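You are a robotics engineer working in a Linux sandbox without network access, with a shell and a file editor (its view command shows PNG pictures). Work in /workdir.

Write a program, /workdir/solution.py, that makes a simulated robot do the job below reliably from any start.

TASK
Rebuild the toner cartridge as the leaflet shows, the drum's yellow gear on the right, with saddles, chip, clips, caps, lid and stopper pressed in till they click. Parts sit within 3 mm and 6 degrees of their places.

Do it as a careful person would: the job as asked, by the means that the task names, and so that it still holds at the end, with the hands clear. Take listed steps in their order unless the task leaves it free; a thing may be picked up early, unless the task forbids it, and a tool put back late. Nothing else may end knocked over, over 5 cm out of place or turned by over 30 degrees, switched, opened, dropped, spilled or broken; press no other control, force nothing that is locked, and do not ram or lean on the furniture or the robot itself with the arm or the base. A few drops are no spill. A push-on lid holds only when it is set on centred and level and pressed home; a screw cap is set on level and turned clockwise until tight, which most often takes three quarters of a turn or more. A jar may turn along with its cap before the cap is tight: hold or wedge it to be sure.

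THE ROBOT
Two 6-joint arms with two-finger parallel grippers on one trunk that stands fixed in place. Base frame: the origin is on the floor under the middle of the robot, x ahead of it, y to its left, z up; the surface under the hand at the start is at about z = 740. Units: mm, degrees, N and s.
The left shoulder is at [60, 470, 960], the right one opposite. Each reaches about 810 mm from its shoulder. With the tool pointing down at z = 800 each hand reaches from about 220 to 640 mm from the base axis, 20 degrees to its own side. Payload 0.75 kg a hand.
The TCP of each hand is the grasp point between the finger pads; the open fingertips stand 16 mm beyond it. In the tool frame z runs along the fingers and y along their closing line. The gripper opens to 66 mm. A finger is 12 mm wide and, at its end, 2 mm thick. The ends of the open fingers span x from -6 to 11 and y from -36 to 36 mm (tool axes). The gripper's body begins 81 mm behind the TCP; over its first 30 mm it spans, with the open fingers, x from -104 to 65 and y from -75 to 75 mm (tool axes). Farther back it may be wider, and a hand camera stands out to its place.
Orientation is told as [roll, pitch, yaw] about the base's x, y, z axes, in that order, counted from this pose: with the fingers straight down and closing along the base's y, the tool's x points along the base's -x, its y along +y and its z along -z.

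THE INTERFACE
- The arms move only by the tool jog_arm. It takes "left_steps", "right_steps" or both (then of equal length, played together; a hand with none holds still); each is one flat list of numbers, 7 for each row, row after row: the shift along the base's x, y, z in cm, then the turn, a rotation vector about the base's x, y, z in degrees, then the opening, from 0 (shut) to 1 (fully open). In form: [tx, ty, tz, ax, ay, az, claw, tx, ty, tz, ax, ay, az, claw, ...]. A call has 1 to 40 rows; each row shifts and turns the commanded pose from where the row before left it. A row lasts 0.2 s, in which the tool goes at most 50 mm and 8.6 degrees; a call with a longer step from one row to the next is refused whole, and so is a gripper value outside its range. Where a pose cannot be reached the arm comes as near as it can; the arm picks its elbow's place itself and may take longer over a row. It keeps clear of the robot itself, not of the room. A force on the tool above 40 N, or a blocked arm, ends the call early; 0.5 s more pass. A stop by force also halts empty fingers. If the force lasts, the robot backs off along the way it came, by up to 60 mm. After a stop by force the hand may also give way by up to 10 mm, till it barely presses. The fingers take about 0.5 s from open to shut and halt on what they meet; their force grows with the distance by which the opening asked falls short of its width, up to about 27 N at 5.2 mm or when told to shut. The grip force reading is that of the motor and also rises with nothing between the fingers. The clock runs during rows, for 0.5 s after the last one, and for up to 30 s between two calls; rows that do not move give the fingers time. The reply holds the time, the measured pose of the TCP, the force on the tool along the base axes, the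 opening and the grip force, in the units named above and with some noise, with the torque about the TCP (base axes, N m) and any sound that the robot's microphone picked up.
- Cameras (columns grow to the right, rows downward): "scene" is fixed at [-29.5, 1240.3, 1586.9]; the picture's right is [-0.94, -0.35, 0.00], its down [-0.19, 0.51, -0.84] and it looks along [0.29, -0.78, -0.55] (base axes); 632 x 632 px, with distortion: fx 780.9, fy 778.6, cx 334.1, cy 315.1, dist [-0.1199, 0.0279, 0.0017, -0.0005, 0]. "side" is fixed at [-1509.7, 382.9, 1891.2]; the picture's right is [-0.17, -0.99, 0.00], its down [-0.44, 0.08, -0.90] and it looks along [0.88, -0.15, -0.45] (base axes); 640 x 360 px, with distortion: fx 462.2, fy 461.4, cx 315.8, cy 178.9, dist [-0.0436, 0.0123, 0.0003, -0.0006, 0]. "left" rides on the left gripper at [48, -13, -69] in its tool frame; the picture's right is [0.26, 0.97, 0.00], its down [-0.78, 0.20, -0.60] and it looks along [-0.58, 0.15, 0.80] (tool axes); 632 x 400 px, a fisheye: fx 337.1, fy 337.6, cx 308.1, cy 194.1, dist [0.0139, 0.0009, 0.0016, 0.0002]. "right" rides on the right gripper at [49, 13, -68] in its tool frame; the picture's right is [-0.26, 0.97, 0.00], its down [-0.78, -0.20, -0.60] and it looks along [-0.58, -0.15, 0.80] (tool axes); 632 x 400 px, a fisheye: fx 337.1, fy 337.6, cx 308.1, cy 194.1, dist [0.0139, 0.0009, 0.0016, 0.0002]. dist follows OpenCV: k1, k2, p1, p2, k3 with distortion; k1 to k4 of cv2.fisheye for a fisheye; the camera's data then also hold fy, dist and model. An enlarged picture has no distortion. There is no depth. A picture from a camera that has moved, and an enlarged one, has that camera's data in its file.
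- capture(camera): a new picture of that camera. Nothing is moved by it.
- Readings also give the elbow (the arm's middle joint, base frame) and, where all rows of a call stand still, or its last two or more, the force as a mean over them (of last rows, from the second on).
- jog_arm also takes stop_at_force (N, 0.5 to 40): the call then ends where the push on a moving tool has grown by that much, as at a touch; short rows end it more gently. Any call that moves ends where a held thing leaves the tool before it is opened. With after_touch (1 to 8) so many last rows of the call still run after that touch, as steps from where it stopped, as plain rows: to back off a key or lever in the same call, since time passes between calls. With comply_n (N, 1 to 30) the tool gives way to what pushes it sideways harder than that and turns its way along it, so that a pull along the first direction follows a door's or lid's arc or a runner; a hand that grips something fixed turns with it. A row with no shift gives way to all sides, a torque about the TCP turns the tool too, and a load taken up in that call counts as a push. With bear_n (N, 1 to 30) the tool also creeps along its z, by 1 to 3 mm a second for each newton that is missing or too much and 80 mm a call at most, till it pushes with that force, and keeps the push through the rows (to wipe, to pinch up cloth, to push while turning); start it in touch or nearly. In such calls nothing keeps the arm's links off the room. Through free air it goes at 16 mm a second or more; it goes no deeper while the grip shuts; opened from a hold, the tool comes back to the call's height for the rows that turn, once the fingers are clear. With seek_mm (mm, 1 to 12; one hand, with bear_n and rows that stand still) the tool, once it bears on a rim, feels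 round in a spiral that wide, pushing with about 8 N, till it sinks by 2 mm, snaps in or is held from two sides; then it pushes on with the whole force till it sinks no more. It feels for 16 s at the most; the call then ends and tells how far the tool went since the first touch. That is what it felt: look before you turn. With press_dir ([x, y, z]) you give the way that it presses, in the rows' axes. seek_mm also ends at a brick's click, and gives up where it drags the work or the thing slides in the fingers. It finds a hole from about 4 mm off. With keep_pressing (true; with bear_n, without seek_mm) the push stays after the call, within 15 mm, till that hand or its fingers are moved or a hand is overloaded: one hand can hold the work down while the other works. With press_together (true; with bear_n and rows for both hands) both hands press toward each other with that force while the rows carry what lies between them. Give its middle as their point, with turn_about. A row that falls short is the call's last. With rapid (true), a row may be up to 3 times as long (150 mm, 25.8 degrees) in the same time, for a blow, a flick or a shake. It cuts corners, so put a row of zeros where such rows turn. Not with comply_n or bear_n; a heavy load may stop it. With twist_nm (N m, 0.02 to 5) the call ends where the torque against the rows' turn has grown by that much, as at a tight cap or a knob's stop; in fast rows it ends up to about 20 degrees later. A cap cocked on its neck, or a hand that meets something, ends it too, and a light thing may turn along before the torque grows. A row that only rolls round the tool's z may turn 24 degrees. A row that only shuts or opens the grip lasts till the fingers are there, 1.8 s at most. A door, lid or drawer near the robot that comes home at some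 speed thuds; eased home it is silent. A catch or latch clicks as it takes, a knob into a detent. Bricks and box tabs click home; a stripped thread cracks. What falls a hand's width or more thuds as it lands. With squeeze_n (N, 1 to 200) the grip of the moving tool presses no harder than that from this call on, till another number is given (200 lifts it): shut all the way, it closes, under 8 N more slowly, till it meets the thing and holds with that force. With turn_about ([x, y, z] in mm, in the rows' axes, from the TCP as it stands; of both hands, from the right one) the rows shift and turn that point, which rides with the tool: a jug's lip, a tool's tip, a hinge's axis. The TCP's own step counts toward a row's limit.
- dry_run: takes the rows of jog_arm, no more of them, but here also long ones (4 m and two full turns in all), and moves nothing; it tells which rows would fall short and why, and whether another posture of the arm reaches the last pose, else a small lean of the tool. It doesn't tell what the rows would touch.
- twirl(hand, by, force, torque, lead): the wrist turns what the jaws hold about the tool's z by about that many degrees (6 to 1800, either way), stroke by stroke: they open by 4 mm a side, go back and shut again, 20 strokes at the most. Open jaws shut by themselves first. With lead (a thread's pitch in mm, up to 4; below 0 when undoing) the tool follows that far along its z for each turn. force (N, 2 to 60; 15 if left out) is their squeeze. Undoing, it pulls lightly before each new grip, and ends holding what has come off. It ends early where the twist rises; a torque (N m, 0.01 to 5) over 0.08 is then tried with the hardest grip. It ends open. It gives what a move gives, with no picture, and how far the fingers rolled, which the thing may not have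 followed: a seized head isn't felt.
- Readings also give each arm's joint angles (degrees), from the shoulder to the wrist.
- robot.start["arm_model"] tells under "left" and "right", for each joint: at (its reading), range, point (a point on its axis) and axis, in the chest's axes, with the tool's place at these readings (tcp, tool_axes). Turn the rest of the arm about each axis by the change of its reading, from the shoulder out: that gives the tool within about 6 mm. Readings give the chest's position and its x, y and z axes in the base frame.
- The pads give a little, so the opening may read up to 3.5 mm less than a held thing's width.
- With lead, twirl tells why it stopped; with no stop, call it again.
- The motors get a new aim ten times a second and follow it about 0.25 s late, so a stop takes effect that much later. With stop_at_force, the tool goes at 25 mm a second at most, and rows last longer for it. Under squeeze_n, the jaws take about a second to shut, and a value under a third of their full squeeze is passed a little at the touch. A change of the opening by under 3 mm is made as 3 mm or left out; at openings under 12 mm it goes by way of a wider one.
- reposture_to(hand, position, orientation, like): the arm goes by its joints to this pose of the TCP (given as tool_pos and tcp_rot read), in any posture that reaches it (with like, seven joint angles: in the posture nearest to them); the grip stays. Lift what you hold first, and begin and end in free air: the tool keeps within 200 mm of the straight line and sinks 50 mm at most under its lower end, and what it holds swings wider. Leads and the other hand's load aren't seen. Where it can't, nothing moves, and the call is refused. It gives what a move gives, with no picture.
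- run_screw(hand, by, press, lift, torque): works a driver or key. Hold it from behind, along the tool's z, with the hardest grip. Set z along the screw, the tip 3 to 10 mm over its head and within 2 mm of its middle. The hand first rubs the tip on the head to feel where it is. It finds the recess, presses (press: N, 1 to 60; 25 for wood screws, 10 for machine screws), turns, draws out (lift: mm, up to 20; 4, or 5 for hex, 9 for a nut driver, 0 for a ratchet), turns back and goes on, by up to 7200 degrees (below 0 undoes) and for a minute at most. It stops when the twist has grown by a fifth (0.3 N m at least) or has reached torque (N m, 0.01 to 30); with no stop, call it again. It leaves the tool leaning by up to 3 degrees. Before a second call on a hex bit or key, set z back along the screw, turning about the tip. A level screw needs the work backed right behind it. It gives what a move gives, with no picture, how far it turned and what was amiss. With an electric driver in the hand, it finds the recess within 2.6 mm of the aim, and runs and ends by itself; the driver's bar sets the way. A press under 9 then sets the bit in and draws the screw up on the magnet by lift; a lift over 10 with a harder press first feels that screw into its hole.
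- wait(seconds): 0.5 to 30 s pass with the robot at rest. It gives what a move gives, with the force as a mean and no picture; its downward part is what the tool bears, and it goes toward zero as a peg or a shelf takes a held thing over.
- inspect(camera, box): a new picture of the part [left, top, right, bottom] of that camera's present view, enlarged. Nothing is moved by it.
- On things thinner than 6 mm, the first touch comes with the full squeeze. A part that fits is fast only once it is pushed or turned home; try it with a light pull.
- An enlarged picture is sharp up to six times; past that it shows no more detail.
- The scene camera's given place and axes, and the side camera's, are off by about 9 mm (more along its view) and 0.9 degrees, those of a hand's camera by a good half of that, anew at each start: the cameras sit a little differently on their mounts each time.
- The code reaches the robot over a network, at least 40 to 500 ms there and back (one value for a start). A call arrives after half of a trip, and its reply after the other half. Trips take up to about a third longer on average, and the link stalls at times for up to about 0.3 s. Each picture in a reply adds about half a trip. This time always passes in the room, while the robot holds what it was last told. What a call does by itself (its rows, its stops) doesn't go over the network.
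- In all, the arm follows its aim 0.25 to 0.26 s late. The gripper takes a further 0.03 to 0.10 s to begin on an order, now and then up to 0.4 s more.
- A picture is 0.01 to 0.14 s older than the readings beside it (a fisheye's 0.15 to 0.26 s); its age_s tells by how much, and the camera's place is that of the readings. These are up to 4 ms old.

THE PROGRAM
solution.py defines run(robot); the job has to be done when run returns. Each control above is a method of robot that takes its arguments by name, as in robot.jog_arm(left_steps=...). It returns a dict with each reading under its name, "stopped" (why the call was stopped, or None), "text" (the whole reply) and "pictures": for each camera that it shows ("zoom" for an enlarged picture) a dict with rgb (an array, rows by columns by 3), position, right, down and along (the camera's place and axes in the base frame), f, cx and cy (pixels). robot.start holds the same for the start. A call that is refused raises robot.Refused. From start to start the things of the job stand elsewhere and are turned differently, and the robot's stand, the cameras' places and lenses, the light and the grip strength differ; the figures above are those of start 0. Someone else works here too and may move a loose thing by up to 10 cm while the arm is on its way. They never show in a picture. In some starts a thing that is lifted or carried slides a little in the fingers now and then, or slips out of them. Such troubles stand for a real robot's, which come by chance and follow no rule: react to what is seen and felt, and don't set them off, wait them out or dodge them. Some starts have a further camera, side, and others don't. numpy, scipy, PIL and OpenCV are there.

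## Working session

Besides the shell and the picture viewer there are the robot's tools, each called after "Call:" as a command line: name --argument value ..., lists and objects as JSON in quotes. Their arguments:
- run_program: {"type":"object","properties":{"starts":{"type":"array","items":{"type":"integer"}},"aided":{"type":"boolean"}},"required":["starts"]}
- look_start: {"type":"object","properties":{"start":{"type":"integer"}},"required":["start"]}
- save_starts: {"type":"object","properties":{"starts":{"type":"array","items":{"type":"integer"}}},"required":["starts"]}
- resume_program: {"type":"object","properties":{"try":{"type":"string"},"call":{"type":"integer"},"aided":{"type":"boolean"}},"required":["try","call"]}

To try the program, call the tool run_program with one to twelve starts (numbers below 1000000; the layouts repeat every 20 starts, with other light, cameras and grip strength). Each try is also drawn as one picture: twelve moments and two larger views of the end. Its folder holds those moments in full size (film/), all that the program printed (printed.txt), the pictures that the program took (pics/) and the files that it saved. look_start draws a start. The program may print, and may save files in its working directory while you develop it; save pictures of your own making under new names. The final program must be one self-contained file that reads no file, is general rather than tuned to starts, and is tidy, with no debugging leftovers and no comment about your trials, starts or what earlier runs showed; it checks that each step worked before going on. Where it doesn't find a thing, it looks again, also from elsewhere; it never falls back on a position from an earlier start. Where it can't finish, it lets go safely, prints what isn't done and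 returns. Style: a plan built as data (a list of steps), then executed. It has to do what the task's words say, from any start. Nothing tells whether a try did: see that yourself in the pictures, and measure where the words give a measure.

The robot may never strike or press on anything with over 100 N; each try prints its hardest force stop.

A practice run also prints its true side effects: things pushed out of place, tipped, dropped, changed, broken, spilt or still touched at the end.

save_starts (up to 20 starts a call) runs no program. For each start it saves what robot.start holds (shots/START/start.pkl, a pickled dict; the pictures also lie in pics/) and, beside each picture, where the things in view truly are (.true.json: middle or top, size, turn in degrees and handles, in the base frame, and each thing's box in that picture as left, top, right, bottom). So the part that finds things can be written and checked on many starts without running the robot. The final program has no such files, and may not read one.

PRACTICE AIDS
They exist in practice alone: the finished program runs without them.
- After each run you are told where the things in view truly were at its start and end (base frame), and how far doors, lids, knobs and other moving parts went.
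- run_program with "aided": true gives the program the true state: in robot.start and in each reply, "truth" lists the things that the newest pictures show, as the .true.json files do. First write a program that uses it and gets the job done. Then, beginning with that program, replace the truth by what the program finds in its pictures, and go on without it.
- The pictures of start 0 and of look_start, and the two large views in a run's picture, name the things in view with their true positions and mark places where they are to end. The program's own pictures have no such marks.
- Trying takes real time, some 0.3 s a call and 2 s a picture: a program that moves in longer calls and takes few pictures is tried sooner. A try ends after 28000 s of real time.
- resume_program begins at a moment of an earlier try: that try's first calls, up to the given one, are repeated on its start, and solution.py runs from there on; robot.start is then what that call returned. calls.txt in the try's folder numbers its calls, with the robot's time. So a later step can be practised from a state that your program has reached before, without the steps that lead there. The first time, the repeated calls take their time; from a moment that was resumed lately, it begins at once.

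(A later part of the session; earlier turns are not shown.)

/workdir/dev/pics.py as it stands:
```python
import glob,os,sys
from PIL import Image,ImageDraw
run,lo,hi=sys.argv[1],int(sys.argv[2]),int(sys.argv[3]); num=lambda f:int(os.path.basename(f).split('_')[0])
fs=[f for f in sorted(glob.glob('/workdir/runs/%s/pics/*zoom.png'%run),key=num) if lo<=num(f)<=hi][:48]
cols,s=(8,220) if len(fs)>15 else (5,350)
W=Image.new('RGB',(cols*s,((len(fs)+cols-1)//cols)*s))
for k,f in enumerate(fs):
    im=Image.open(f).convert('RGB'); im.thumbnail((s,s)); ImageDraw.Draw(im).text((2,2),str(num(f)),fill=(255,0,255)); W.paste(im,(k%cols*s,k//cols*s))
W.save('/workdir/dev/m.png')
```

View /workdir/dev/m1.png

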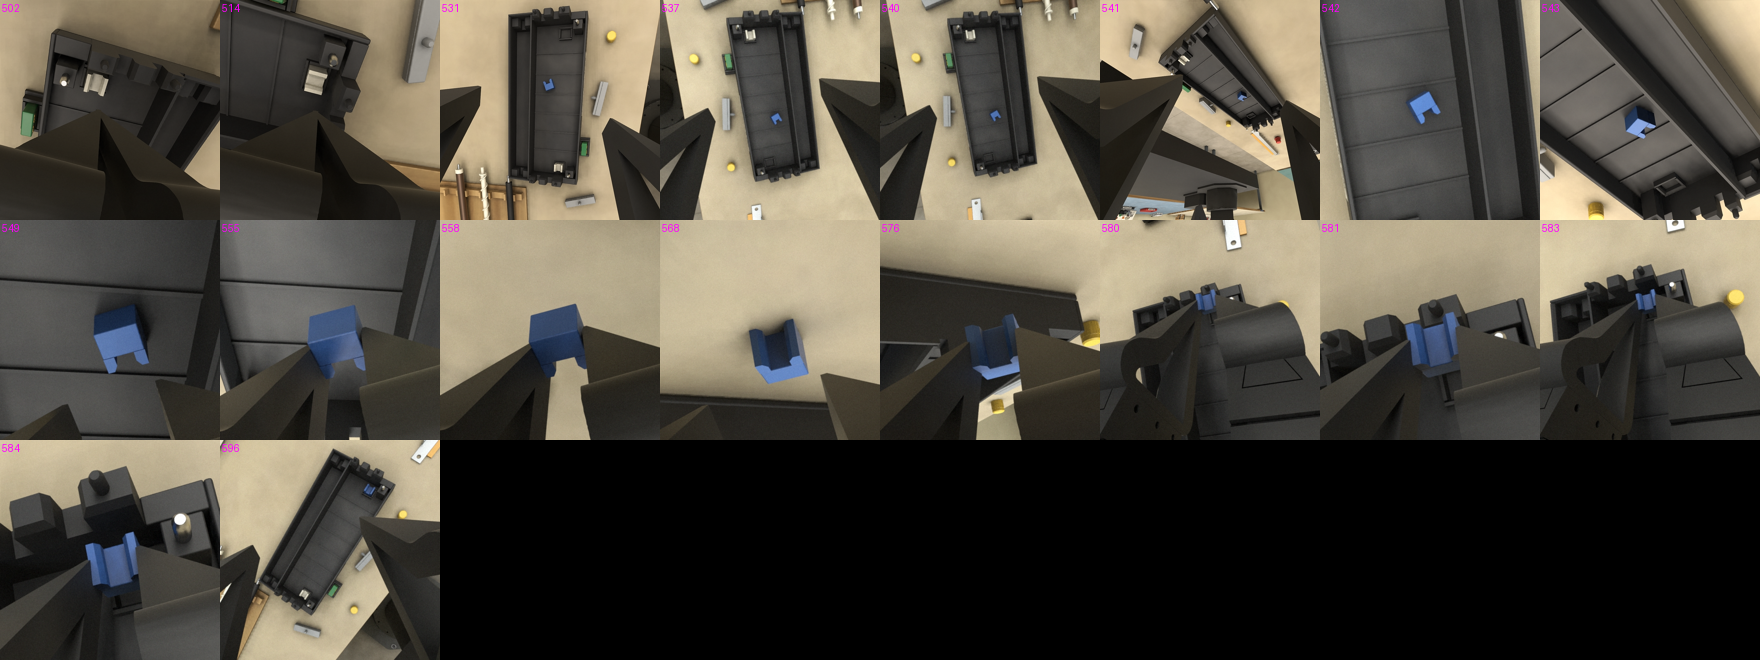

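View /workdir/dev/m2.png

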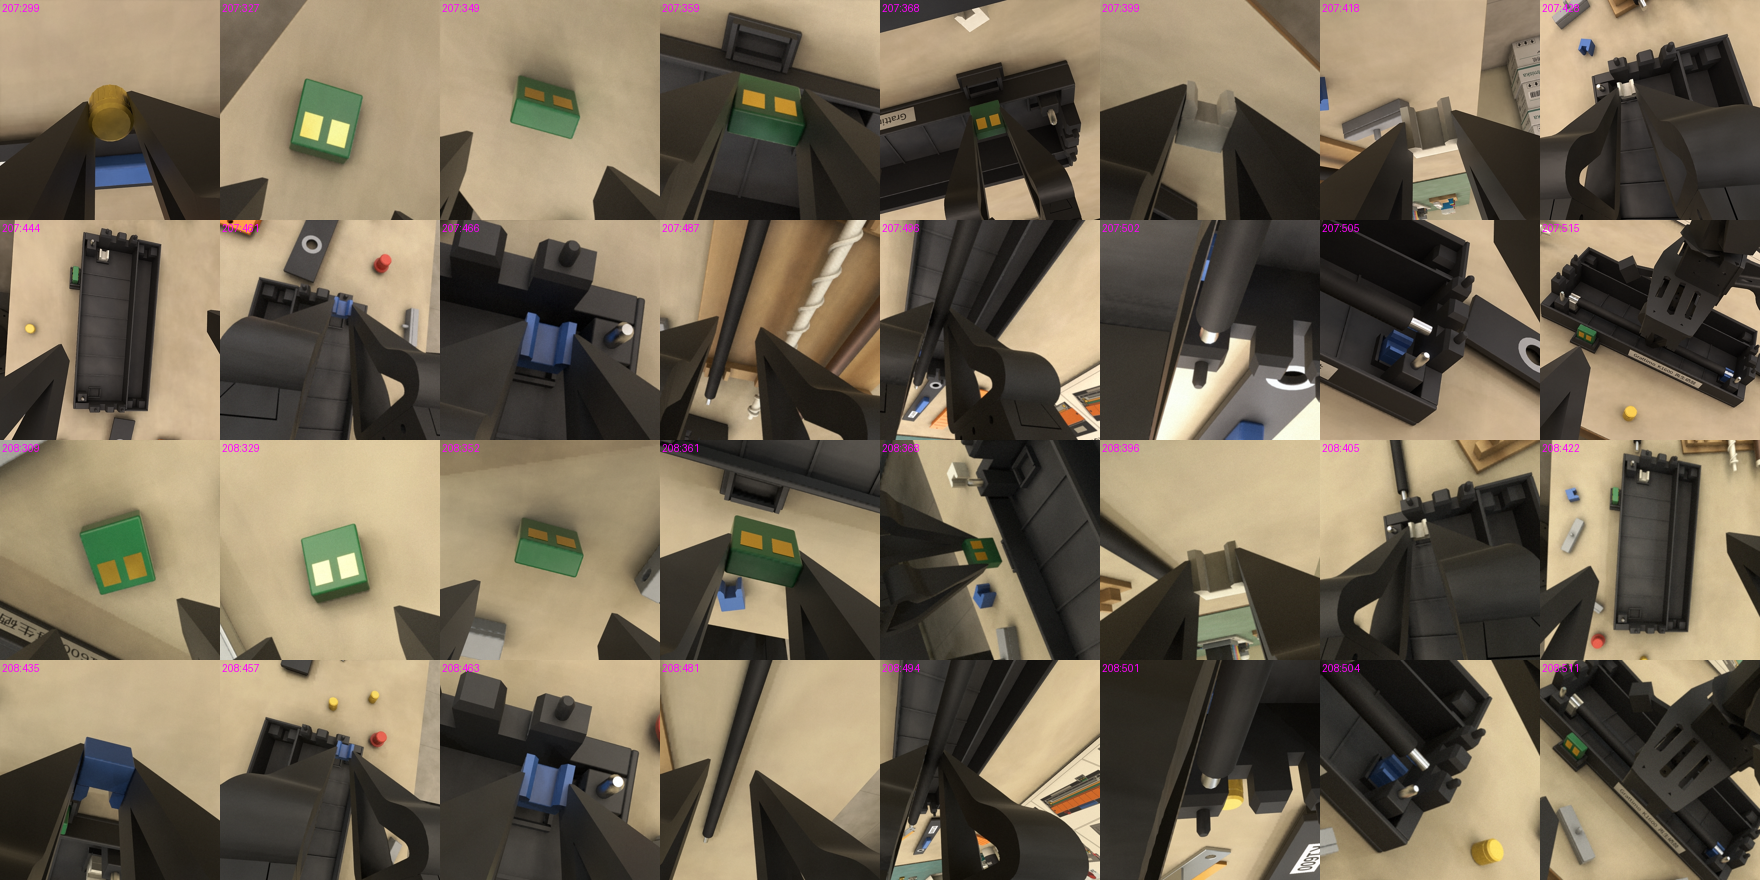

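```bash
cd /workdir; cmp solution.py dev/final_v18.py && echo same; sed -n 1,24p solution.py; grep -nE "LOG|DUMP|open\(|pickle|truth|TODO|debug|trial|start [0-9]" solution.py; grep -n "print(" solution.py; grep -nE "^\s*#" solution.py | cut -c1-135
```

```text
same
"""Rebuild a toner cartridge with two arms and their hand cameras.

The arms are calibrated on the shell, and the parts are found by fitting solid models of them to pictures. Each part
is then taken (set down and taken anew if it has to be turned over), guided into its seat by sight, pressed till it
clicks and checked. The plan is the list of steps at the end of this file.
"""
import re
from collections import namedtuple
from functools import cache, cached_property, partial
from itertools import product
from operator import itemgetter

import cv2
import numpy as np
from scipy.linalg import block_diag
from scipy.optimize import least_squares
from scipy.spatial.transform import Rotation

TABLE = 740.0
X, Y, Z = np.eye(3)


class Trouble(Exception):
    """A step did not work out; it may be tried again."""
2230:            print('%s: %s' % (step.name, trouble))
2240:            print('Not done: %s.' % ', '.join(rest.name for rest in plan[k:-1] or [step]))
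2242:    print('The cartridge is rebuilt.')
27:# ---------------------------------------------------------------- poses (4 x 4, mm and degrees)
69:# ---------------------------------------------------------------- solids made of convex pieces
71:# A piece spans two rings of corners. Of a round one only the outline shows; a shiny one shows no true edges.
198:# A solid at a pose, and how many millimetres others must keep away from it.
220:# ---------------------------------------------------------------- the things of the job
221:# Each is drawn as it sits in the cartridge: x to the right, y from the front to the back, z up.
356:# The shell slides by any of its walls, but hangs level only from the middle of its divider.
391:# ---------------------------------------------------------------- the arms
596:# ---------------------------------------------------------------- seeing
598:# How each paint looks in a light of middling strength.
762:# A solid at a guessed pose, from which it may differ by about slack (mm and degrees along the axes).
935:# ---------------------------------------------------------------- moving about and looking
1096:# ---------------------------------------------------------------- calibrating and finding
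1098:# The shell's pose in the frame of an arm's camera, at these joint readings.
1421:# ---------------------------------------------------------------- choosing how to take a thing and where to leave it
1427:# An arm takes a thing at one pose and leaves it at another; grasp is the tool's pose in the thing's frame.
1663:# ---------------------------------------------------------------- taking, leaving and fitting
1668:# Where beside its seat, as the pictures have it, a part is tried in turn.
2188:# ---------------------------------------------------------------- the job
```

Call:
run_program --starts '[210,211,212,213,214,215,216,217,218,219]'

```text
start 210: the program ran to its end; ended at 3076 s after 945 calls; force stops 0; side effects: none; picture: runs/076_start210/film.png
truly, at the start (base frame, mm): cartridge shell middle [511.0, 46.0, 763.0], turned 73.0 degrees; charge roller middle [441.0, 409.0, 762.0], turned -109.0 degrees; toner auger middle [490.0, 392.0, 763.0], turned -109.0 degrees; developer roller middle [539.0, 375.0, 763.0], turned -109.0 degrees; imaging drum middle [589.0, 359.0, 768.0], turned -109.0 degrees; drum wiper middle [272.0, 136.0, 746.0], turned -88.0 degrees; drum cover middle [663.0, -308.0, 745.0], turned 167.0 degrees; white roller saddle middle [462.0, 222.0, 746.0], turned -90.0 degrees; wiper clip middle [361.0, -17.0, 746.0], turned 92.0 degrees; bearing cap middle [325.0, 97.0, 750.0], turned -3.0 degrees; blue roller saddle middle [497.0, 223.0, 747.0], turned -61.0 degrees; wiper clip middle [299.0, -115.0, 746.0], turned 170.0 degrees; bearing cap middle [335.0, -88.0, 750.0], turned 5.0 degrees; counter chip middle [367.0, 26.0, 744.0], turned -135.0 degrees; hopper lid middle [465.0, -265.0, 750.0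], turned -91.0 degrees; hopper stopper middle [389.0, -138.0, 750.0], turned -108.0 degrees
truly, at the end (base frame, mm): cartridge shell middle [398.0, 23.0, 763.0], turned -91.0 degrees; charge roller middle [379.0, 24.0, 756.0], turned 88.0 degrees; toner auger middle [447.0, 20.0, 756.0], turned -91.0 degrees; developer roller middle [412.0, 21.0, 767.0], turned 89.0 degrees; imaging drum middle [391.0, 23.0, 772.0], turned -92.0 degrees; drum wiper middle [364.0, 23.0, 776.0], turned -91.0 degrees; drum cover middle [399.0, 23.0, 790.0], turned -91.0 degrees; wiper clip middle [363.0, 136.0, 779.0], turned 12.0 degrees; bearing cap middle [402.0, 150.0, 790.0], turned 88.0 degrees; blue roller saddle middle [377.0, -85.0, 751.0], turned -92.0 degrees; wiper clip middle [357.0, -88.0, 779.0], turned 90.0 degrees; bearing cap middle [396.0, -105.0, 790.0], turned -91.0 degrees; counter chip middle [341.0, 94.0, 755.0], turned 88.0 degrees; hopper lid middle [447.0, 21.0, 777.0], turned -92.0 degrees; hopper stopper middle [444.0, -64.0, 781.0], turned 119.0 degrees; roller rest middle [514.0, 384.0, 754.0], turned -109.0 degrees
The cartridge is rebuilt.

start 211: the program ran to its end; ended at 3058 s after 957 calls; force stops 0; side effects: none; picture: runs/076_start211/film.png
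truly, at the start (base frame, mm): cartridge shell middle [543.0, 38.0, 763.0], turned -91.0 degrees; charge roller middle [338.0, 354.0, 762.0], turned -80.0 degrees; toner auger middle [389.0, 363.0, 763.0], turned -80.0 degrees; developer roller middle [440.0, 373.0, 763.0], turned -80.0 degrees; imaging drum middle [608.0, 417.0, 752.0], turned -71.0 degrees; drum wiper middle [310.0, -354.0, 746.0], turned 84.0 degrees; drum cover middle [612.0, -276.0, 745.0], turned -70.0 degrees; white roller saddle middle [372.0, 165.0, 746.0], turned 89.0 degrees; wiper clip middle [388.0, -19.0, 746.0], turned -44.0 degrees; bearing cap middle [328.0, 32.0, 746.0], turned 86.0 degrees; blue roller saddle middle [398.0, 102.0, 747.0], turned -93.0 degrees; wiper clip middle [441.0, -31.0, 746.0], turned 52.0 degrees; bearing cap middle [320.0, -50.0, 746.0], turned -171.0 degrees; counter chip middle [435.0, 40.0, 744.0], turned 110.0 degrees; hopper lid middle [486.0, -262.0, 750.0], turned -88.0 degrees; hopper stopper middle [286.0, -144.0, 750.0], turned 2.0 degrees
truly, at the end (base frame, mm): cartridge shell middle [400.0, 15.0, 763.0], turned -91.0 degrees; charge roller middle [381.0, 17.0, 756.0], turned -91.0 degrees; toner auger middle [448.0, 16.0, 756.0], turned 89.0 degrees; developer roller middle [413.0, 15.0, 767.0], turned -91.0 degrees; imaging drum middle [392.0, 16.0, 772.0], turned -91.0 degrees; drum wiper middle [366.0, 16.0, 776.0], turned -91.0 degrees; drum cover middle [400.0, 15.0, 790.0], turned 89.0 degrees; white roller saddle middle [383.0, 124.0, 751.0], turned -90.0 degrees; wiper clip middle [363.0, 128.0, 779.0], turned -51.0 degrees; bearing cap middle [402.0, 143.0, 790.0], turned 90.0 degrees; blue roller saddle middle [380.0, -92.0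, 751.0], turned 89.0 degrees; wiper clip middle [360.0, -96.0, 779.0], turned -77.0 degrees; bearing cap middle [399.0, -112.0, 790.0], turned -91.0 degrees; counter chip middle [341.0, 86.0, 755.0], turned 90.0 degrees; hopper lid middle [448.0, 15.0, 777.0], turned -91.0 degrees; hopper stopper middle [447.0, -70.0, 781.0], turned -106.0 degrees
The cartridge is rebuilt.

start 212: the program ran to its end; ended at 3137 s after 934 calls; force stops 0; side effects: none; picture: runs/076_start212/film.png
truly, at the start (base frame, mm): cartridge shell middle [520.0, -69.0, 763.0], turned -80.0 degrees; charge roller middle [329.0, 313.0, 762.0], turned -109.0 degrees; toner auger middle [378.0, 296.0, 763.0], turned -109.0 degrees; developer roller middle [427.0, 279.0, 763.0], turned -109.0 degrees; imaging drum middle [547.0, 282.0, 752.0], turned -99.0 degrees; drum wiper middle [380.0, -413.0, 746.0], turned -79.0 degrees; drum cover middle [581.0, -451.0, 745.0], turned -116.0 degrees; white roller saddle middle [390.0, 126.0, 746.0], turned 118.0 degrees; wiper clip middle [343.0, -17.0, 746.0], turned -164.0 degrees; bearing cap middle [330.0, 36.0, 746.0], turned -71.0 degrees; blue roller saddle middle [431.0, 97.0, 746.0], turned -98.0 degrees; wiper clip middle [392.0, -169.0, 746.0], turned -92.0 degrees; bearing cap middle [403.0, -54.0, 746.0], turned -175.0 degrees; counter chip middle [313.0, -93.0, 744.0], turned 137.0 degrees; hopper lid middle [458.0, -372.0, 750.0], turned -90.0 degrees; hopper stopper middle [310.0, -223.0, 750.0], turned -88.0 degrees
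truly, at the end (base frame, mm): cartridge shell middle [399.0, -4.0, 763.0], turned -91.0 degrees; charge roller middle [380.0, -4.0, 756.0], turned 89.0 degrees; toner auger middle [447.0, -5.0, 756.0], turned 89.0 degrees; developer roller middle [412.0, -4.0, 767.0], turned 89.0 degrees; imaging drum middle [391.0, -5.0, 772.0], turned -91.0 degrees; drum wiper middle [365.0, -3.0, 776.0], turned -91.0 degrees; drum cover middle [400.0, -4.0, 790.0], turned 89.0 degrees; white roller saddle middle [382.0, 104.0, 751.0], turned -90.0 degrees; wiper clip middle [362.0, 108.0, 779.0], turned -167.0 degrees; bearing cap middle [401.0, 123.0, 790.0], turned 90.0 degrees; blue roller saddle middle [379.0, -112.0, 751.0], turned 89.0 degrees; wiper clip middle [359.0, -116.0, 779.0], turned -165.0 degrees; bearing cap middle [398.0, -132.0, 790.0], turned -91.0 degrees; counter chip middle [340.0, 66.0, 755.0], turned -90.0 degrees; hopper lid middle [447.0, -5.0, 777.0], turned -91.0 degrees; hopper stopper middle [446.0, -90.0, 781.0], turned 149.0 degrees
The cartridge is rebuilt.

start 213: the program ran to its end; ended at 2952 s after 927 calls; force stops 0; side effects: none; picture: runs/076_start213/film.png
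truly, at the start (base frame, mm): cartridge shell middle [501.0, -24.0, 763.0], turned -91.0 degrees; charge roller middle [453.0, 276.0, 762.0], turned -85.0 degrees; toner auger middle [505.0, 281.0, 763.0], turned -85.0 degrees; developer roller middle [557.0, 285.0, 763.0], turned -85.0 degrees; imaging drum middle [609.0, 290.0, 768.0], turned -85.0 degrees; drum wiper middle [380.0, -372.0, 746.0], turned 78.0 degrees; drum cover middle [618.0, -240.0, 745.0], turned -88.0 degrees; white roller saddle middle [283.0, 87.0, 746.0], turned 4.0 degrees; wiper clip middle [382.0, -100.0, 746.0], turned -101.0 degrees; bearing cap middle [323.0, 128.0, 746.0], turned 93.0 degrees; blue roller saddle middle [427.0, 135.0, 746.0], turned -101.0 degrees; wiper clip middle [390.0, -196.0, 746.0], turned -16.0 degrees; bearing cap middle [306.0, -41.0, 746.0], turned -128.0 degrees; counter chip middle [393.0, 33.0, 744.0], turned 166.0 degrees; hopper lid middle [463.0, -343.0, 750.0], turned -90.0 degrees; hopper stopper middle [353.0, -195.0, 750.0], turned 95.0 degrees
truly, at the end (base frame, mm): cartridge shell middle [395.0, 0.0, 763.0], turned -90.0 degrees; charge roller middle [376.0, -1.0, 756.0], turned 90.0 degrees; toner auger middle [443.0, -1.0, 756.0], turned 90.0 degrees; developer roller middle [408.0, -1.0, 767.0], turned 90.0 degrees; imaging drum middle [387.0, -1.0, 772.0], turned -90.0 degrees; drum wiper middle [361.0, 0.0, 776.0], turned -90.0 degrees; drum cover middle [396.0, -1.0, 790.0], turned -90.0 degrees; wiper clip middle [356.0, -112.0, 779.0], turned 180.0 degrees; bearing cap middle [395.0, -128.0, 790.0], turned 90.0 degrees; blue roller saddle middle [376.0, -108.0, 751.0], turned 90.0 degrees; wiper clip middle [357.0, 112.0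, 779.0], turned -177.0 degrees; bearing cap middle [396.0, 127.0, 790.0], turned -90.0 degrees; counter chip middle [336.0, 70.0, 755.0], turned 89.0 degrees; hopper lid middle [443.0, -1.0, 777.0], turned -90.0 degrees; hopper stopper middle [443.0, -86.0, 781.0], turned 0.0 degrees; roller rest middle [531.0, 284.0, 754.0], turned -85.0 degrees
The cartridge is rebuilt.

start 214: the program ran to its end; ended at 2903 s after 939 calls; force stops 0; side effects: none; picture: runs/076_start214/film.png
truly, at the start (base frame, mm): cartridge shell middle [559.0, 19.0, 763.0], turned -70.0 degrees; charge roller middle [493.0, 311.0, 762.0], turned -74.0 degrees; toner auger middle [543.0, 325.0, 763.0], turned -74.0 degrees; developer roller middle [593.0, 339.0, 763.0], turned -74.0 degrees; imaging drum middle [643.0, 353.0, 768.0], turned -74.0 degrees; drum wiper middle [425.0, -326.0, 746.0], turned -88.0 degrees; drum cover middle [629.0, -349.0, 745.0], turned -97.0 degrees; white roller saddle middle [421.0, 148.0, 747.0], turned -99.0 degrees; wiper clip middle [409.0, 19.0, 746.0], turned -57.0 degrees; bearing cap middle [345.0, 23.0, 746.0], turned 125.0 degrees; blue roller saddle middle [390.0, 105.0, 746.0], turned -43.0 degrees; wiper clip middle [400.0, -145.0, 746.0], turned 7.0 degrees; bearing cap middle [333.0, -159.0, 746.0], turned 111.0 degrees; counter chip middle [402.0, -25.0, 751.0], turned -77.0 degrees; hopper lid middle [508.0, -358.0, 750.0], turned 76.0 degrees; hopper stopper middle [357.0, -290.0, 750.0], turned 24.0 degrees
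truly, at the end (base frame, mm): cartridge shell middle [413.0, 5.0, 763.0], turned -90.0 degrees; charge roller middle [394.0, 5.0, 756.0], turned 90.0 degrees; toner auger middle [462.0, 6.0, 756.0], turned 90.0 degrees; developer roller middle [426.0, 6.0, 767.0], turned -90.0 degrees; imaging drum middle [405.0, 5.0, 772.0], turned -90.0 degrees; drum wiper middle [378.0, 5.0, 776.0], turned -90.0 degrees; drum cover middle [414.0, 6.0, 790.0], turned -90.0 degrees; white roller saddle middle [394.0, 113.0, 751.0], turned 91.0 degrees; wiper clip middle [375.0, -107.0, 779.0], turned -135.0 degrees; bearing cap middle [413.0, 133.0, 790.0], turned 91.0 degrees; blue roller saddle middle [395.0, -103.0, 751.0], turned 90.0 degrees; wiper clip middle [374.0, 117.0, 779.0], turned -64.0 degrees; bearing cap middle [415.0, -122.0, 790.0], turned -90.0 degrees; counter chip middle [353.0, 75.0, 755.0], turned 89.0 degrees; hopper lid middle [461.0, 6.0, 777.0], turned -90.0 degrees; hopper stopper middle [462.0, -79.0, 781.0], turned -149.0 degrees
The cartridge is rebuilt.

start 215: the program ran to its end; ended at 2961 s after 952 calls; force stops 0; side effects: none; picture: runs/076_start215/film.png
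truly, at the start (base frame, mm): cartridge shell middle [532.0, 31.0, 763.0], turned -78.0 degrees; charge roller middle [398.0, 347.0, 762.0], turned -88.0 degrees; toner auger middle [450.0, 348.0, 763.0], turned -88.0 degrees; developer roller middle [502.0, 350.0, 763.0], turned -88.0 degrees; imaging drum middle [554.0, 351.0, 768.0], turned -88.0 degrees; drum wiper middle [401.0, -198.0, 746.0], turned 88.0 degrees; drum cover middle [614.0, -370.0, 745.0], turned 91.0 degrees; white roller saddle middle [382.0, 150.0, 746.0], turned -145.0 degrees; wiper clip middle [312.0, -38.0, 746.0], turned -30.0 degrees; bearing cap middle [329.0, 123.0, 746.0], turned 24.0 degrees; blue roller saddle middle [395.0, 102.0, 747.0], turned -71.0 degrees; wiper clip middle [358.0, -211.0, 746.0], turned -165.0 degrees; bearing cap middle [321.0, 40.0, 746.0], turned -20.0 degrees; counter chip middle [393.0, 34.0, 744.0], turned -5.0 degrees; hopper lid middle [460.0, -260.0, 750.0], turned -90.0 degrees; hopper stopper middle [289.0, -103.0, 750.0], turned -9.0 degrees
truly, at the end (base frame, mm): cartridge shell middle [396.0, 21.0, 763.0], turned -89.0 degrees; charge roller middle [378.0, 21.0, 756.0], turned 91.0 degrees; toner auger middle [445.0, 22.0, 756.0], turned 91.0 degrees; developer roller middle [410.0, 22.0, 767.0], turned 91.0 degrees; imaging drum middle [389.0, 21.0, 772.0], turned -89.0 degrees; drum wiper middle [362.0, 20.0, 776.0], turned -89.0 degrees; drum cover middle [397.0, 21.0, 791.0], turned 91.0 degrees; white roller saddle middle [376.0, 128.0, 751.0], turned -89.0 degrees; wiper clip middle [360.0, -92.0, 779.0], turned -103.0 degrees; bearing cap middle [394.0, 149.0, 790.0], turned -89.0 degrees; blue roller saddle middle [380.0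, -88.0, 751.0], turned 91.0 degrees; wiper clip middle [356.0, 132.0, 779.0], turned 16.0 degrees; bearing cap middle [400.0, -107.0, 791.0], turned 91.0 degrees; counter chip middle [335.0, 90.0, 755.0], turned -89.0 degrees; hopper lid middle [445.0, 22.0, 777.0], turned -89.0 degrees; hopper stopper middle [447.0, -63.0, 781.0], turned -102.0 degrees
fit the lid: the right arm was stopped: stopped in row 14 (right hand): the held thing left the tool; the commanded pose is now the measured one
The cartridge is rebuilt.

start 216: the program ran to its end; ended at 2777 s after 846 calls; force stops 0; side effects: none; picture: runs/076_start216/film.png
truly, at the start (base frame, mm): cartridge shell middle [452.0, 20.0, 763.0], turned -91.0 degrees; charge roller middle [311.0, 276.0, 762.0], turned -71.0 degrees; toner auger middle [360.0, 292.0, 763.0], turned -71.0 degrees; developer roller middle [409.0, 309.0, 763.0], turned -71.0 degrees; imaging drum middle [459.0, 326.0, 768.0], turned -71.0 degrees; drum wiper middle [341.0, -397.0, 746.0], turned 29.0 degrees; drum cover middle [503.0, -320.0, 745.0], turned -90.0 degrees; white roller saddle middle [307.0, 114.0, 746.0], turned 85.0 degrees; wiper clip middle [423.0, -208.0, 746.0], turned 97.0 degrees; bearing cap middle [318.0, -42.0, 746.0], turned 168.0 degrees; blue roller saddle middle [332.0, 46.0, 746.0], turned -117.0 degrees; wiper clip middle [345.0, -162.0, 746.0], turned 109.0 degrees; bearing cap middle [258.0, -93.0, 750.0], turned -28.0 degrees; counter chip middle [262.0, -16.0, 744.0], turned 178.0 degrees; hopper lid middle [574.0, -284.0, 750.0], turned 87.0 degrees; hopper stopper middle [335.0, -242.0, 750.0], turned -112.0 degrees
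truly, at the end (base frame, mm): cartridge shell middle [403.0, 2.0, 763.0], turned -91.0 degrees; charge roller middle [385.0, 1.0, 756.0], turned 89.0 degrees; toner auger middle [451.0, 2.0, 756.0], turned 89.0 degrees; developer roller middle [417.0, 1.0, 767.0], turned 89.0 degrees; imaging drum middle [395.0, 2.0, 772.0], turned -91.0 degrees; drum wiper middle [368.0, 2.0, 776.0], turned -91.0 degrees; drum cover middle [404.0, 2.0, 790.0], turned 89.0 degrees; wiper clip middle [365.0, 114.0, 779.0], turned -45.0 degrees; bearing cap middle [405.0, 129.0, 790.0], turned 90.0 degrees; blue roller saddle middle [383.0, -106.0, 751.0], turned 89.0 degrees; wiper clip middle [363.0, -110.0, 779.0], turned 31.0 degrees; bearing cap middle [402.0, -126.0, 790.0], turned 89.0 degrees; counter chip middle [344.0, 72.0, 755.0], turned -90.0 degrees; hopper lid middle [451.0, 1.0, 777.0], turned -91.0 degrees; hopper stopper middle [450.0, -84.0, 781.0], turned 149.0 degrees; roller rest middle [385.0, 301.0, 754.0], turned -71.0 degrees
The cartridge is rebuilt.

start 217: the program ran to its end; ended at 3057 s after 960 calls; force stops 0; side effects: none; picture: runs/076_start217/film.png
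truly, at the start (base frame, mm): cartridge shell middle [498.0, 72.0, 763.0], turned -90.0 degrees; charge roller middle [426.0, 400.0, 762.0], turned -97.0 degrees; toner auger middle [477.0, 394.0, 763.0], turned -97.0 degrees; developer roller middle [529.0, 388.0, 763.0], turned -97.0 degrees; imaging drum middle [581.0, 382.0, 768.0], turned -97.0 degrees; drum wiper middle [371.0, -252.0, 746.0], turned -91.0 degrees; drum cover middle [636.0, -259.0, 745.0], turned -98.0 degrees; white roller saddle middle [318.0, 171.0, 746.0], turned 168.0 degrees; wiper clip middle [407.0, -47.0, 746.0], turned -172.0 degrees; bearing cap middle [295.0, 93.0, 746.0], turned -167.0 degrees; blue roller saddle middle [360.0, 77.0, 746.0], turned -126.0 degrees; wiper clip middle [404.0, 18.0, 746.0], turned -93.0 degrees; bearing cap middle [280.0, 11.0, 746.0], turned 151.0 degrees; counter chip middle [398.0, 73.0, 751.0], turned -82.0 degrees; hopper lid middle [454.0, -240.0, 750.0], turned 79.0 degrees; hopper stopper middle [323.0, -79.0, 750.0], turned -31.0 degrees
truly, at the end (base frame, mm): cartridge shell middle [397.0, 42.0, 763.0], turned -89.0 degrees; charge roller middle [379.0, 41.0, 756.0], turned -90.0 degrees; toner auger middle [446.0, 42.0, 756.0], turned 91.0 degrees; developer roller middle [411.0, 42.0, 767.0], turned -89.0 degrees; imaging drum middle [390.0, 42.0, 772.0], turned -89.0 degrees; drum wiper middle [364.0, 42.0, 776.0], turned -89.0 degrees; drum cover middle [399.0, 42.0, 790.0], turned -89.0 degrees; wiper clip middle [360.0, -71.0, 779.0], turned 120.0 degrees; bearing cap middle [397.0, 169.0, 790.0], turned 90.0 degrees; blue roller saddle middle [380.0, -66.0, 751.0], turned 91.0 degrees; wiper clip middle [358.0, 153.0,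 779.0], turned -88.0 degrees; bearing cap middle [400.0, -86.0, 790.0], turned -90.0 degrees; counter chip middle [337.0, 111.0, 755.0], turned 91.0 degrees; hopper lid middle [446.0, 42.0, 777.0], turned -89.0 degrees; hopper stopper middle [447.0, -43.0, 781.0], turned -60.0 degrees; roller rest middle [507.0, 391.0, 754.0], turned -97.0 degrees
The cartridge is rebuilt.

start 218: the program ran to its end; ended at 3329 s after 962 calls; force stops 0; side effects: none; picture: runs/076_start218/film.png
truly, at the start (base frame, mm): cartridge shell middle [578.0, -10.0, 763.0], turned 97.0 degrees; charge roller middle [413.0, 284.0, 762.0], turned -69.0 degrees; toner auger middle [461.0, 303.0, 763.0], turned -69.0 degrees; developer roller middle [510.0, 321.0, 763.0], turned -69.0 degrees; imaging drum middle [585.0, 409.0, 756.0], turned 92.0 degrees; drum wiper middle [421.0, -351.0, 746.0], turned -106.0 degrees; drum cover middle [626.0, -325.0, 745.0], turned -97.0 degrees; white roller saddle middle [330.0, 134.0, 746.0], turned 129.0 degrees; wiper clip middle [333.0, -100.0, 746.0], turned -159.0 degrees; bearing cap middle [357.0, 75.0, 746.0], turned 171.0 degrees; blue roller saddle middle [469.0, 127.0, 746.0], turned -118.0 degrees; wiper clip middle [431.0, -134.0, 746.0], turned 37.0 degrees; bearing cap middle [384.0, 3.0, 746.0], turned -75.0 degrees; counter chip middle [443.0, -80.0, 744.0], turned 52.0 degrees; hopper lid middle [505.0, -317.0, 750.0], turned -89.0 degrees; hopper stopper middle [324.0, -189.0, 750.0], turned -30.0 degrees
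truly, at the end (base frame, mm): cartridge shell middle [411.0, -27.0, 763.0], turned -90.0 degrees; charge roller middle [392.0, -27.0, 756.0], turned 90.0 degrees; toner auger middle [460.0, -27.0, 756.0], turned 90.0 degrees; developer roller middle [425.0, -28.0, 767.0], turned 90.0 degrees; imaging drum middle [404.0, -27.0, 772.0], turned -90.0 degrees; drum wiper middle [376.0, -26.0, 776.0], turned -90.0 degrees; drum cover middle [412.0, -27.0, 790.0], turned -90.0 degrees; wiper clip middle [372.0, -139.0, 779.0], turned 115.0 degrees; bearing cap middle [413.0, 100.0, 790.0], turned 90.0 degrees; blue roller saddle middle [392.0, -135.0, 751.0], turned 89.0 degrees; wiper clip middle [373.0, 85.0, 779.0], turned -61.0 degrees; bearing cap middle [411.0, -155.0, 790.0], turned -90.0 degrees; counter chip middle [352.0, 43.0, 755.0], turned 89.0 degrees; hopper lid middle [459.0, -27.0, 777.0], turned -90.0 degrees; hopper stopper middle [459.0, -112.0, 781.0], turned -136.0 degrees; roller rest middle [485.0, 312.0, 754.0], turned -69.0 degrees
The cartridge is rebuilt.

start 219: the program ran to its end; ended at 3322 s after 963 calls; force stops 0; side effects: none; picture: runs/076_start219/film.png
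truly, at the start (base frame, mm): cartridge shell middle [530.0, 81.0, 763.0], turned -89.0 degrees; charge roller middle [375.0, 441.0, 762.0], turned -111.0 degrees; toner auger middle [423.0, 423.0, 763.0], turned -111.0 degrees; developer roller middle [472.0, 404.0, 763.0], turned -111.0 degrees; imaging drum middle [521.0, 386.0, 768.0], turned -111.0 degrees; drum wiper middle [362.0, -248.0, 746.0], turned -66.0 degrees; drum cover middle [601.0, -204.0, 745.0], turned -96.0 degrees; white roller saddle middle [305.0, 141.0, 746.0], turned -94.0 degrees; wiper clip middle [436.0, 85.0, 746.0], turned 160.0 degrees; bearing cap middle [397.0, 186.0, 746.0], turned 90.0 degrees; blue roller saddle middle [431.0, 222.0, 746.0], turned -97.0 degrees; wiper clip middle [345.0, -67.0, 746.0], turned 76.0 degrees; bearing cap middle [289.0, 7.0, 750.0], turned 28.0 degrees; counter chip middle [335.0, 74.0, 744.0], turned -18.0 degrees; hopper lid middle [477.0, -247.0, 750.0], turned 84.0 degrees; hopper stopper middle [351.0, -23.0, 750.0], turned -8.0 degrees
truly, at the end (base frame, mm): cartridge shell middle [395.0, 19.0, 763.0], turned -90.0 degrees; charge roller middle [377.0, 18.0, 756.0], turned 90.0 degrees; toner auger middle [444.0, 19.0, 756.0], turned -90.0 degrees; developer roller middle [409.0, 19.0, 767.0], turned 90.0 degrees; imaging drum middle [388.0, 19.0, 772.0], turned -90.0 degrees; drum wiper middle [361.0, 19.0, 776.0], turned -90.0 degrees; drum cover middle [397.0, 19.0, 790.0], turned -90.0 degrees; white roller saddle middle [376.0, 127.0, 751.0], turned -90.0 degrees; wiper clip middle [356.0, 131.0, 779.0], turned 147.0 degrees; bearing cap middle [396.0, 146.0, 790.0], turned 91.0 degrees; blue roller saddle middle [377.0,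 -89.0, 751.0], turned 90.0 degrees; wiper clip middle [357.0, -93.0, 779.0], turned -2.0 degrees; bearing cap middle [397.0, -109.0, 790.0], turned -90.0 degrees; counter chip middle [335.0, 89.0, 755.0], turned -90.0 degrees; hopper lid middle [444.0, 19.0, 777.0], turned -90.0 degrees; hopper stopper middle [444.0, -66.0, 781.0], turned -104.0 degrees
fit the blue saddle: the blue saddle is not where it was
The cartridge is rebuilt.
```

```bash
cd /workdir; grep -n "sounds" -B3 -A3 dev/src/40_arm.py dev/src/60_rig.py | head -70; cat runs/076_start215/printed.txt; awk '$2>2350' runs/076_start215/calls.txt | head -1; python3 dev/pics.py 076_start215 740 960
```

```text
dev/src/40_arm.py-47-class Arm:
dev/src/40_arm.py-48-    """One arm. Joint angles are true ones (readings plus offset) unless they are named otherwise."""
dev/src/40_arm.py-49-
dev/src/40_arm.py:50:    def __init__(self, robot, hand, sounds):
dev/src/40_arm.py:51:        self.robot, self.hand, self.sounds = robot, hand, sounds
dev/src/40_arm.py-52-        self.side = 1.0 if hand == 'right' else -1.0
dev/src/40_arm.py-53-        self.shoulder = np.array([60, -470 * self.side, 960.0])
dev/src/40_arm.py-54-        self.mount = shift(47.8, 12.67 * self.side, -69.45) @ turn(Z * (90 + 14.9 * self.side)) @ turn(X * -36.67)
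--
dev/src/40_arm.py-194-            flat = [float(v) for row in rows[k:k + 40] for v in (*row[:3] / 10, *row[3:], claw)]
dev/src/40_arm.py-195-            self.note(self.robot.jog_arm(**{self.hand + '_steps': flat}))
dev/src/40_arm.py-196-            self.twin.note(self.reply)
dev/src/40_arm.py:197:            self.sounds += clicks_in(self.reply)
dev/src/40_arm.py-198-            if self.reply['stopped']:
dev/src/40_arm.py-199-                self.aim = self.angles
dev/src/40_arm.py-200-                raise Trouble('the %s arm was stopped: %s' % (self.hand, self.reply['stopped']))
--
dev/src/60_rig.py-22-    """Both arms among the things on the table."""
dev/src/60_rig.py-23-
dev/src/60_rig.py-24-    def __init__(self, robot, parts):
dev/src/60_rig.py:25:        self.robot, self.sounds = robot, []
dev/src/60_rig.py:26:        self.arms = [Arm(robot, hand, self.sounds) for hand in ('left', 'right')]
dev/src/60_rig.py-27-        self.arms[0].twin, self.arms[1].twin = self.arms[::-1]
dev/src/60_rig.py-28-        self.shell, self.parts = Part('shell'), parts
dev/src/60_rig.py-29-        self.rack, self.background = Part('rack'), [UNKNOWN]
--
dev/src/60_rig.py-33-    def latched(self, part=None):
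dev/src/60_rig.py-34-        """Whether the fitted parts that click, and this one, have all been heard to, and none to come out since."""
dev/src/60_rig.py-35-        due = sum(other.push > 0 and (other.fitted or other is part) for other in self.parts)
dev/src/60_rig.py:36:        return self.sounds.count('snap') - self.sounds.count('pop') >= due
dev/src/60_rig.py-37-
dev/src/60_rig.py-38-    def things(self, but=()):
dev/src/60_rig.py-39-        """The bodies of all that has been found, held things too. What is fitted counts as part of the shell."""
--
dev/src/60_rig.py-121-            middle = np.clip((uv.min(0) + uv.max(0)) / 2, half, size - half)
dev/src/60_rig.py-122-            frame = [int(v) for v in (*(middle - half), *(middle + half))]
dev/src/60_rig.py-123-            reply = self.robot.inspect(camera=arm.hand, box=frame)
dev/src/60_rig.py:124:        self.sounds += clicks_in(reply)
dev/src/60_rig.py-125-        return Shot(reply['pictures'][arm.hand if points is None else 'zoom'], camera, self.screens(arm, arm.tool, arm.gap, but))
dev/src/60_rig.py-126-
dev/src/60_rig.py-127-    def close_ups(self, arm, part):
fit the lid: the right arm was stopped: stopped in row 14 (right hand): the held thing left the tool; the commanded pose is now the measured one
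The cartridge is rebuilt.
742 2350.3 s jog_arm
```

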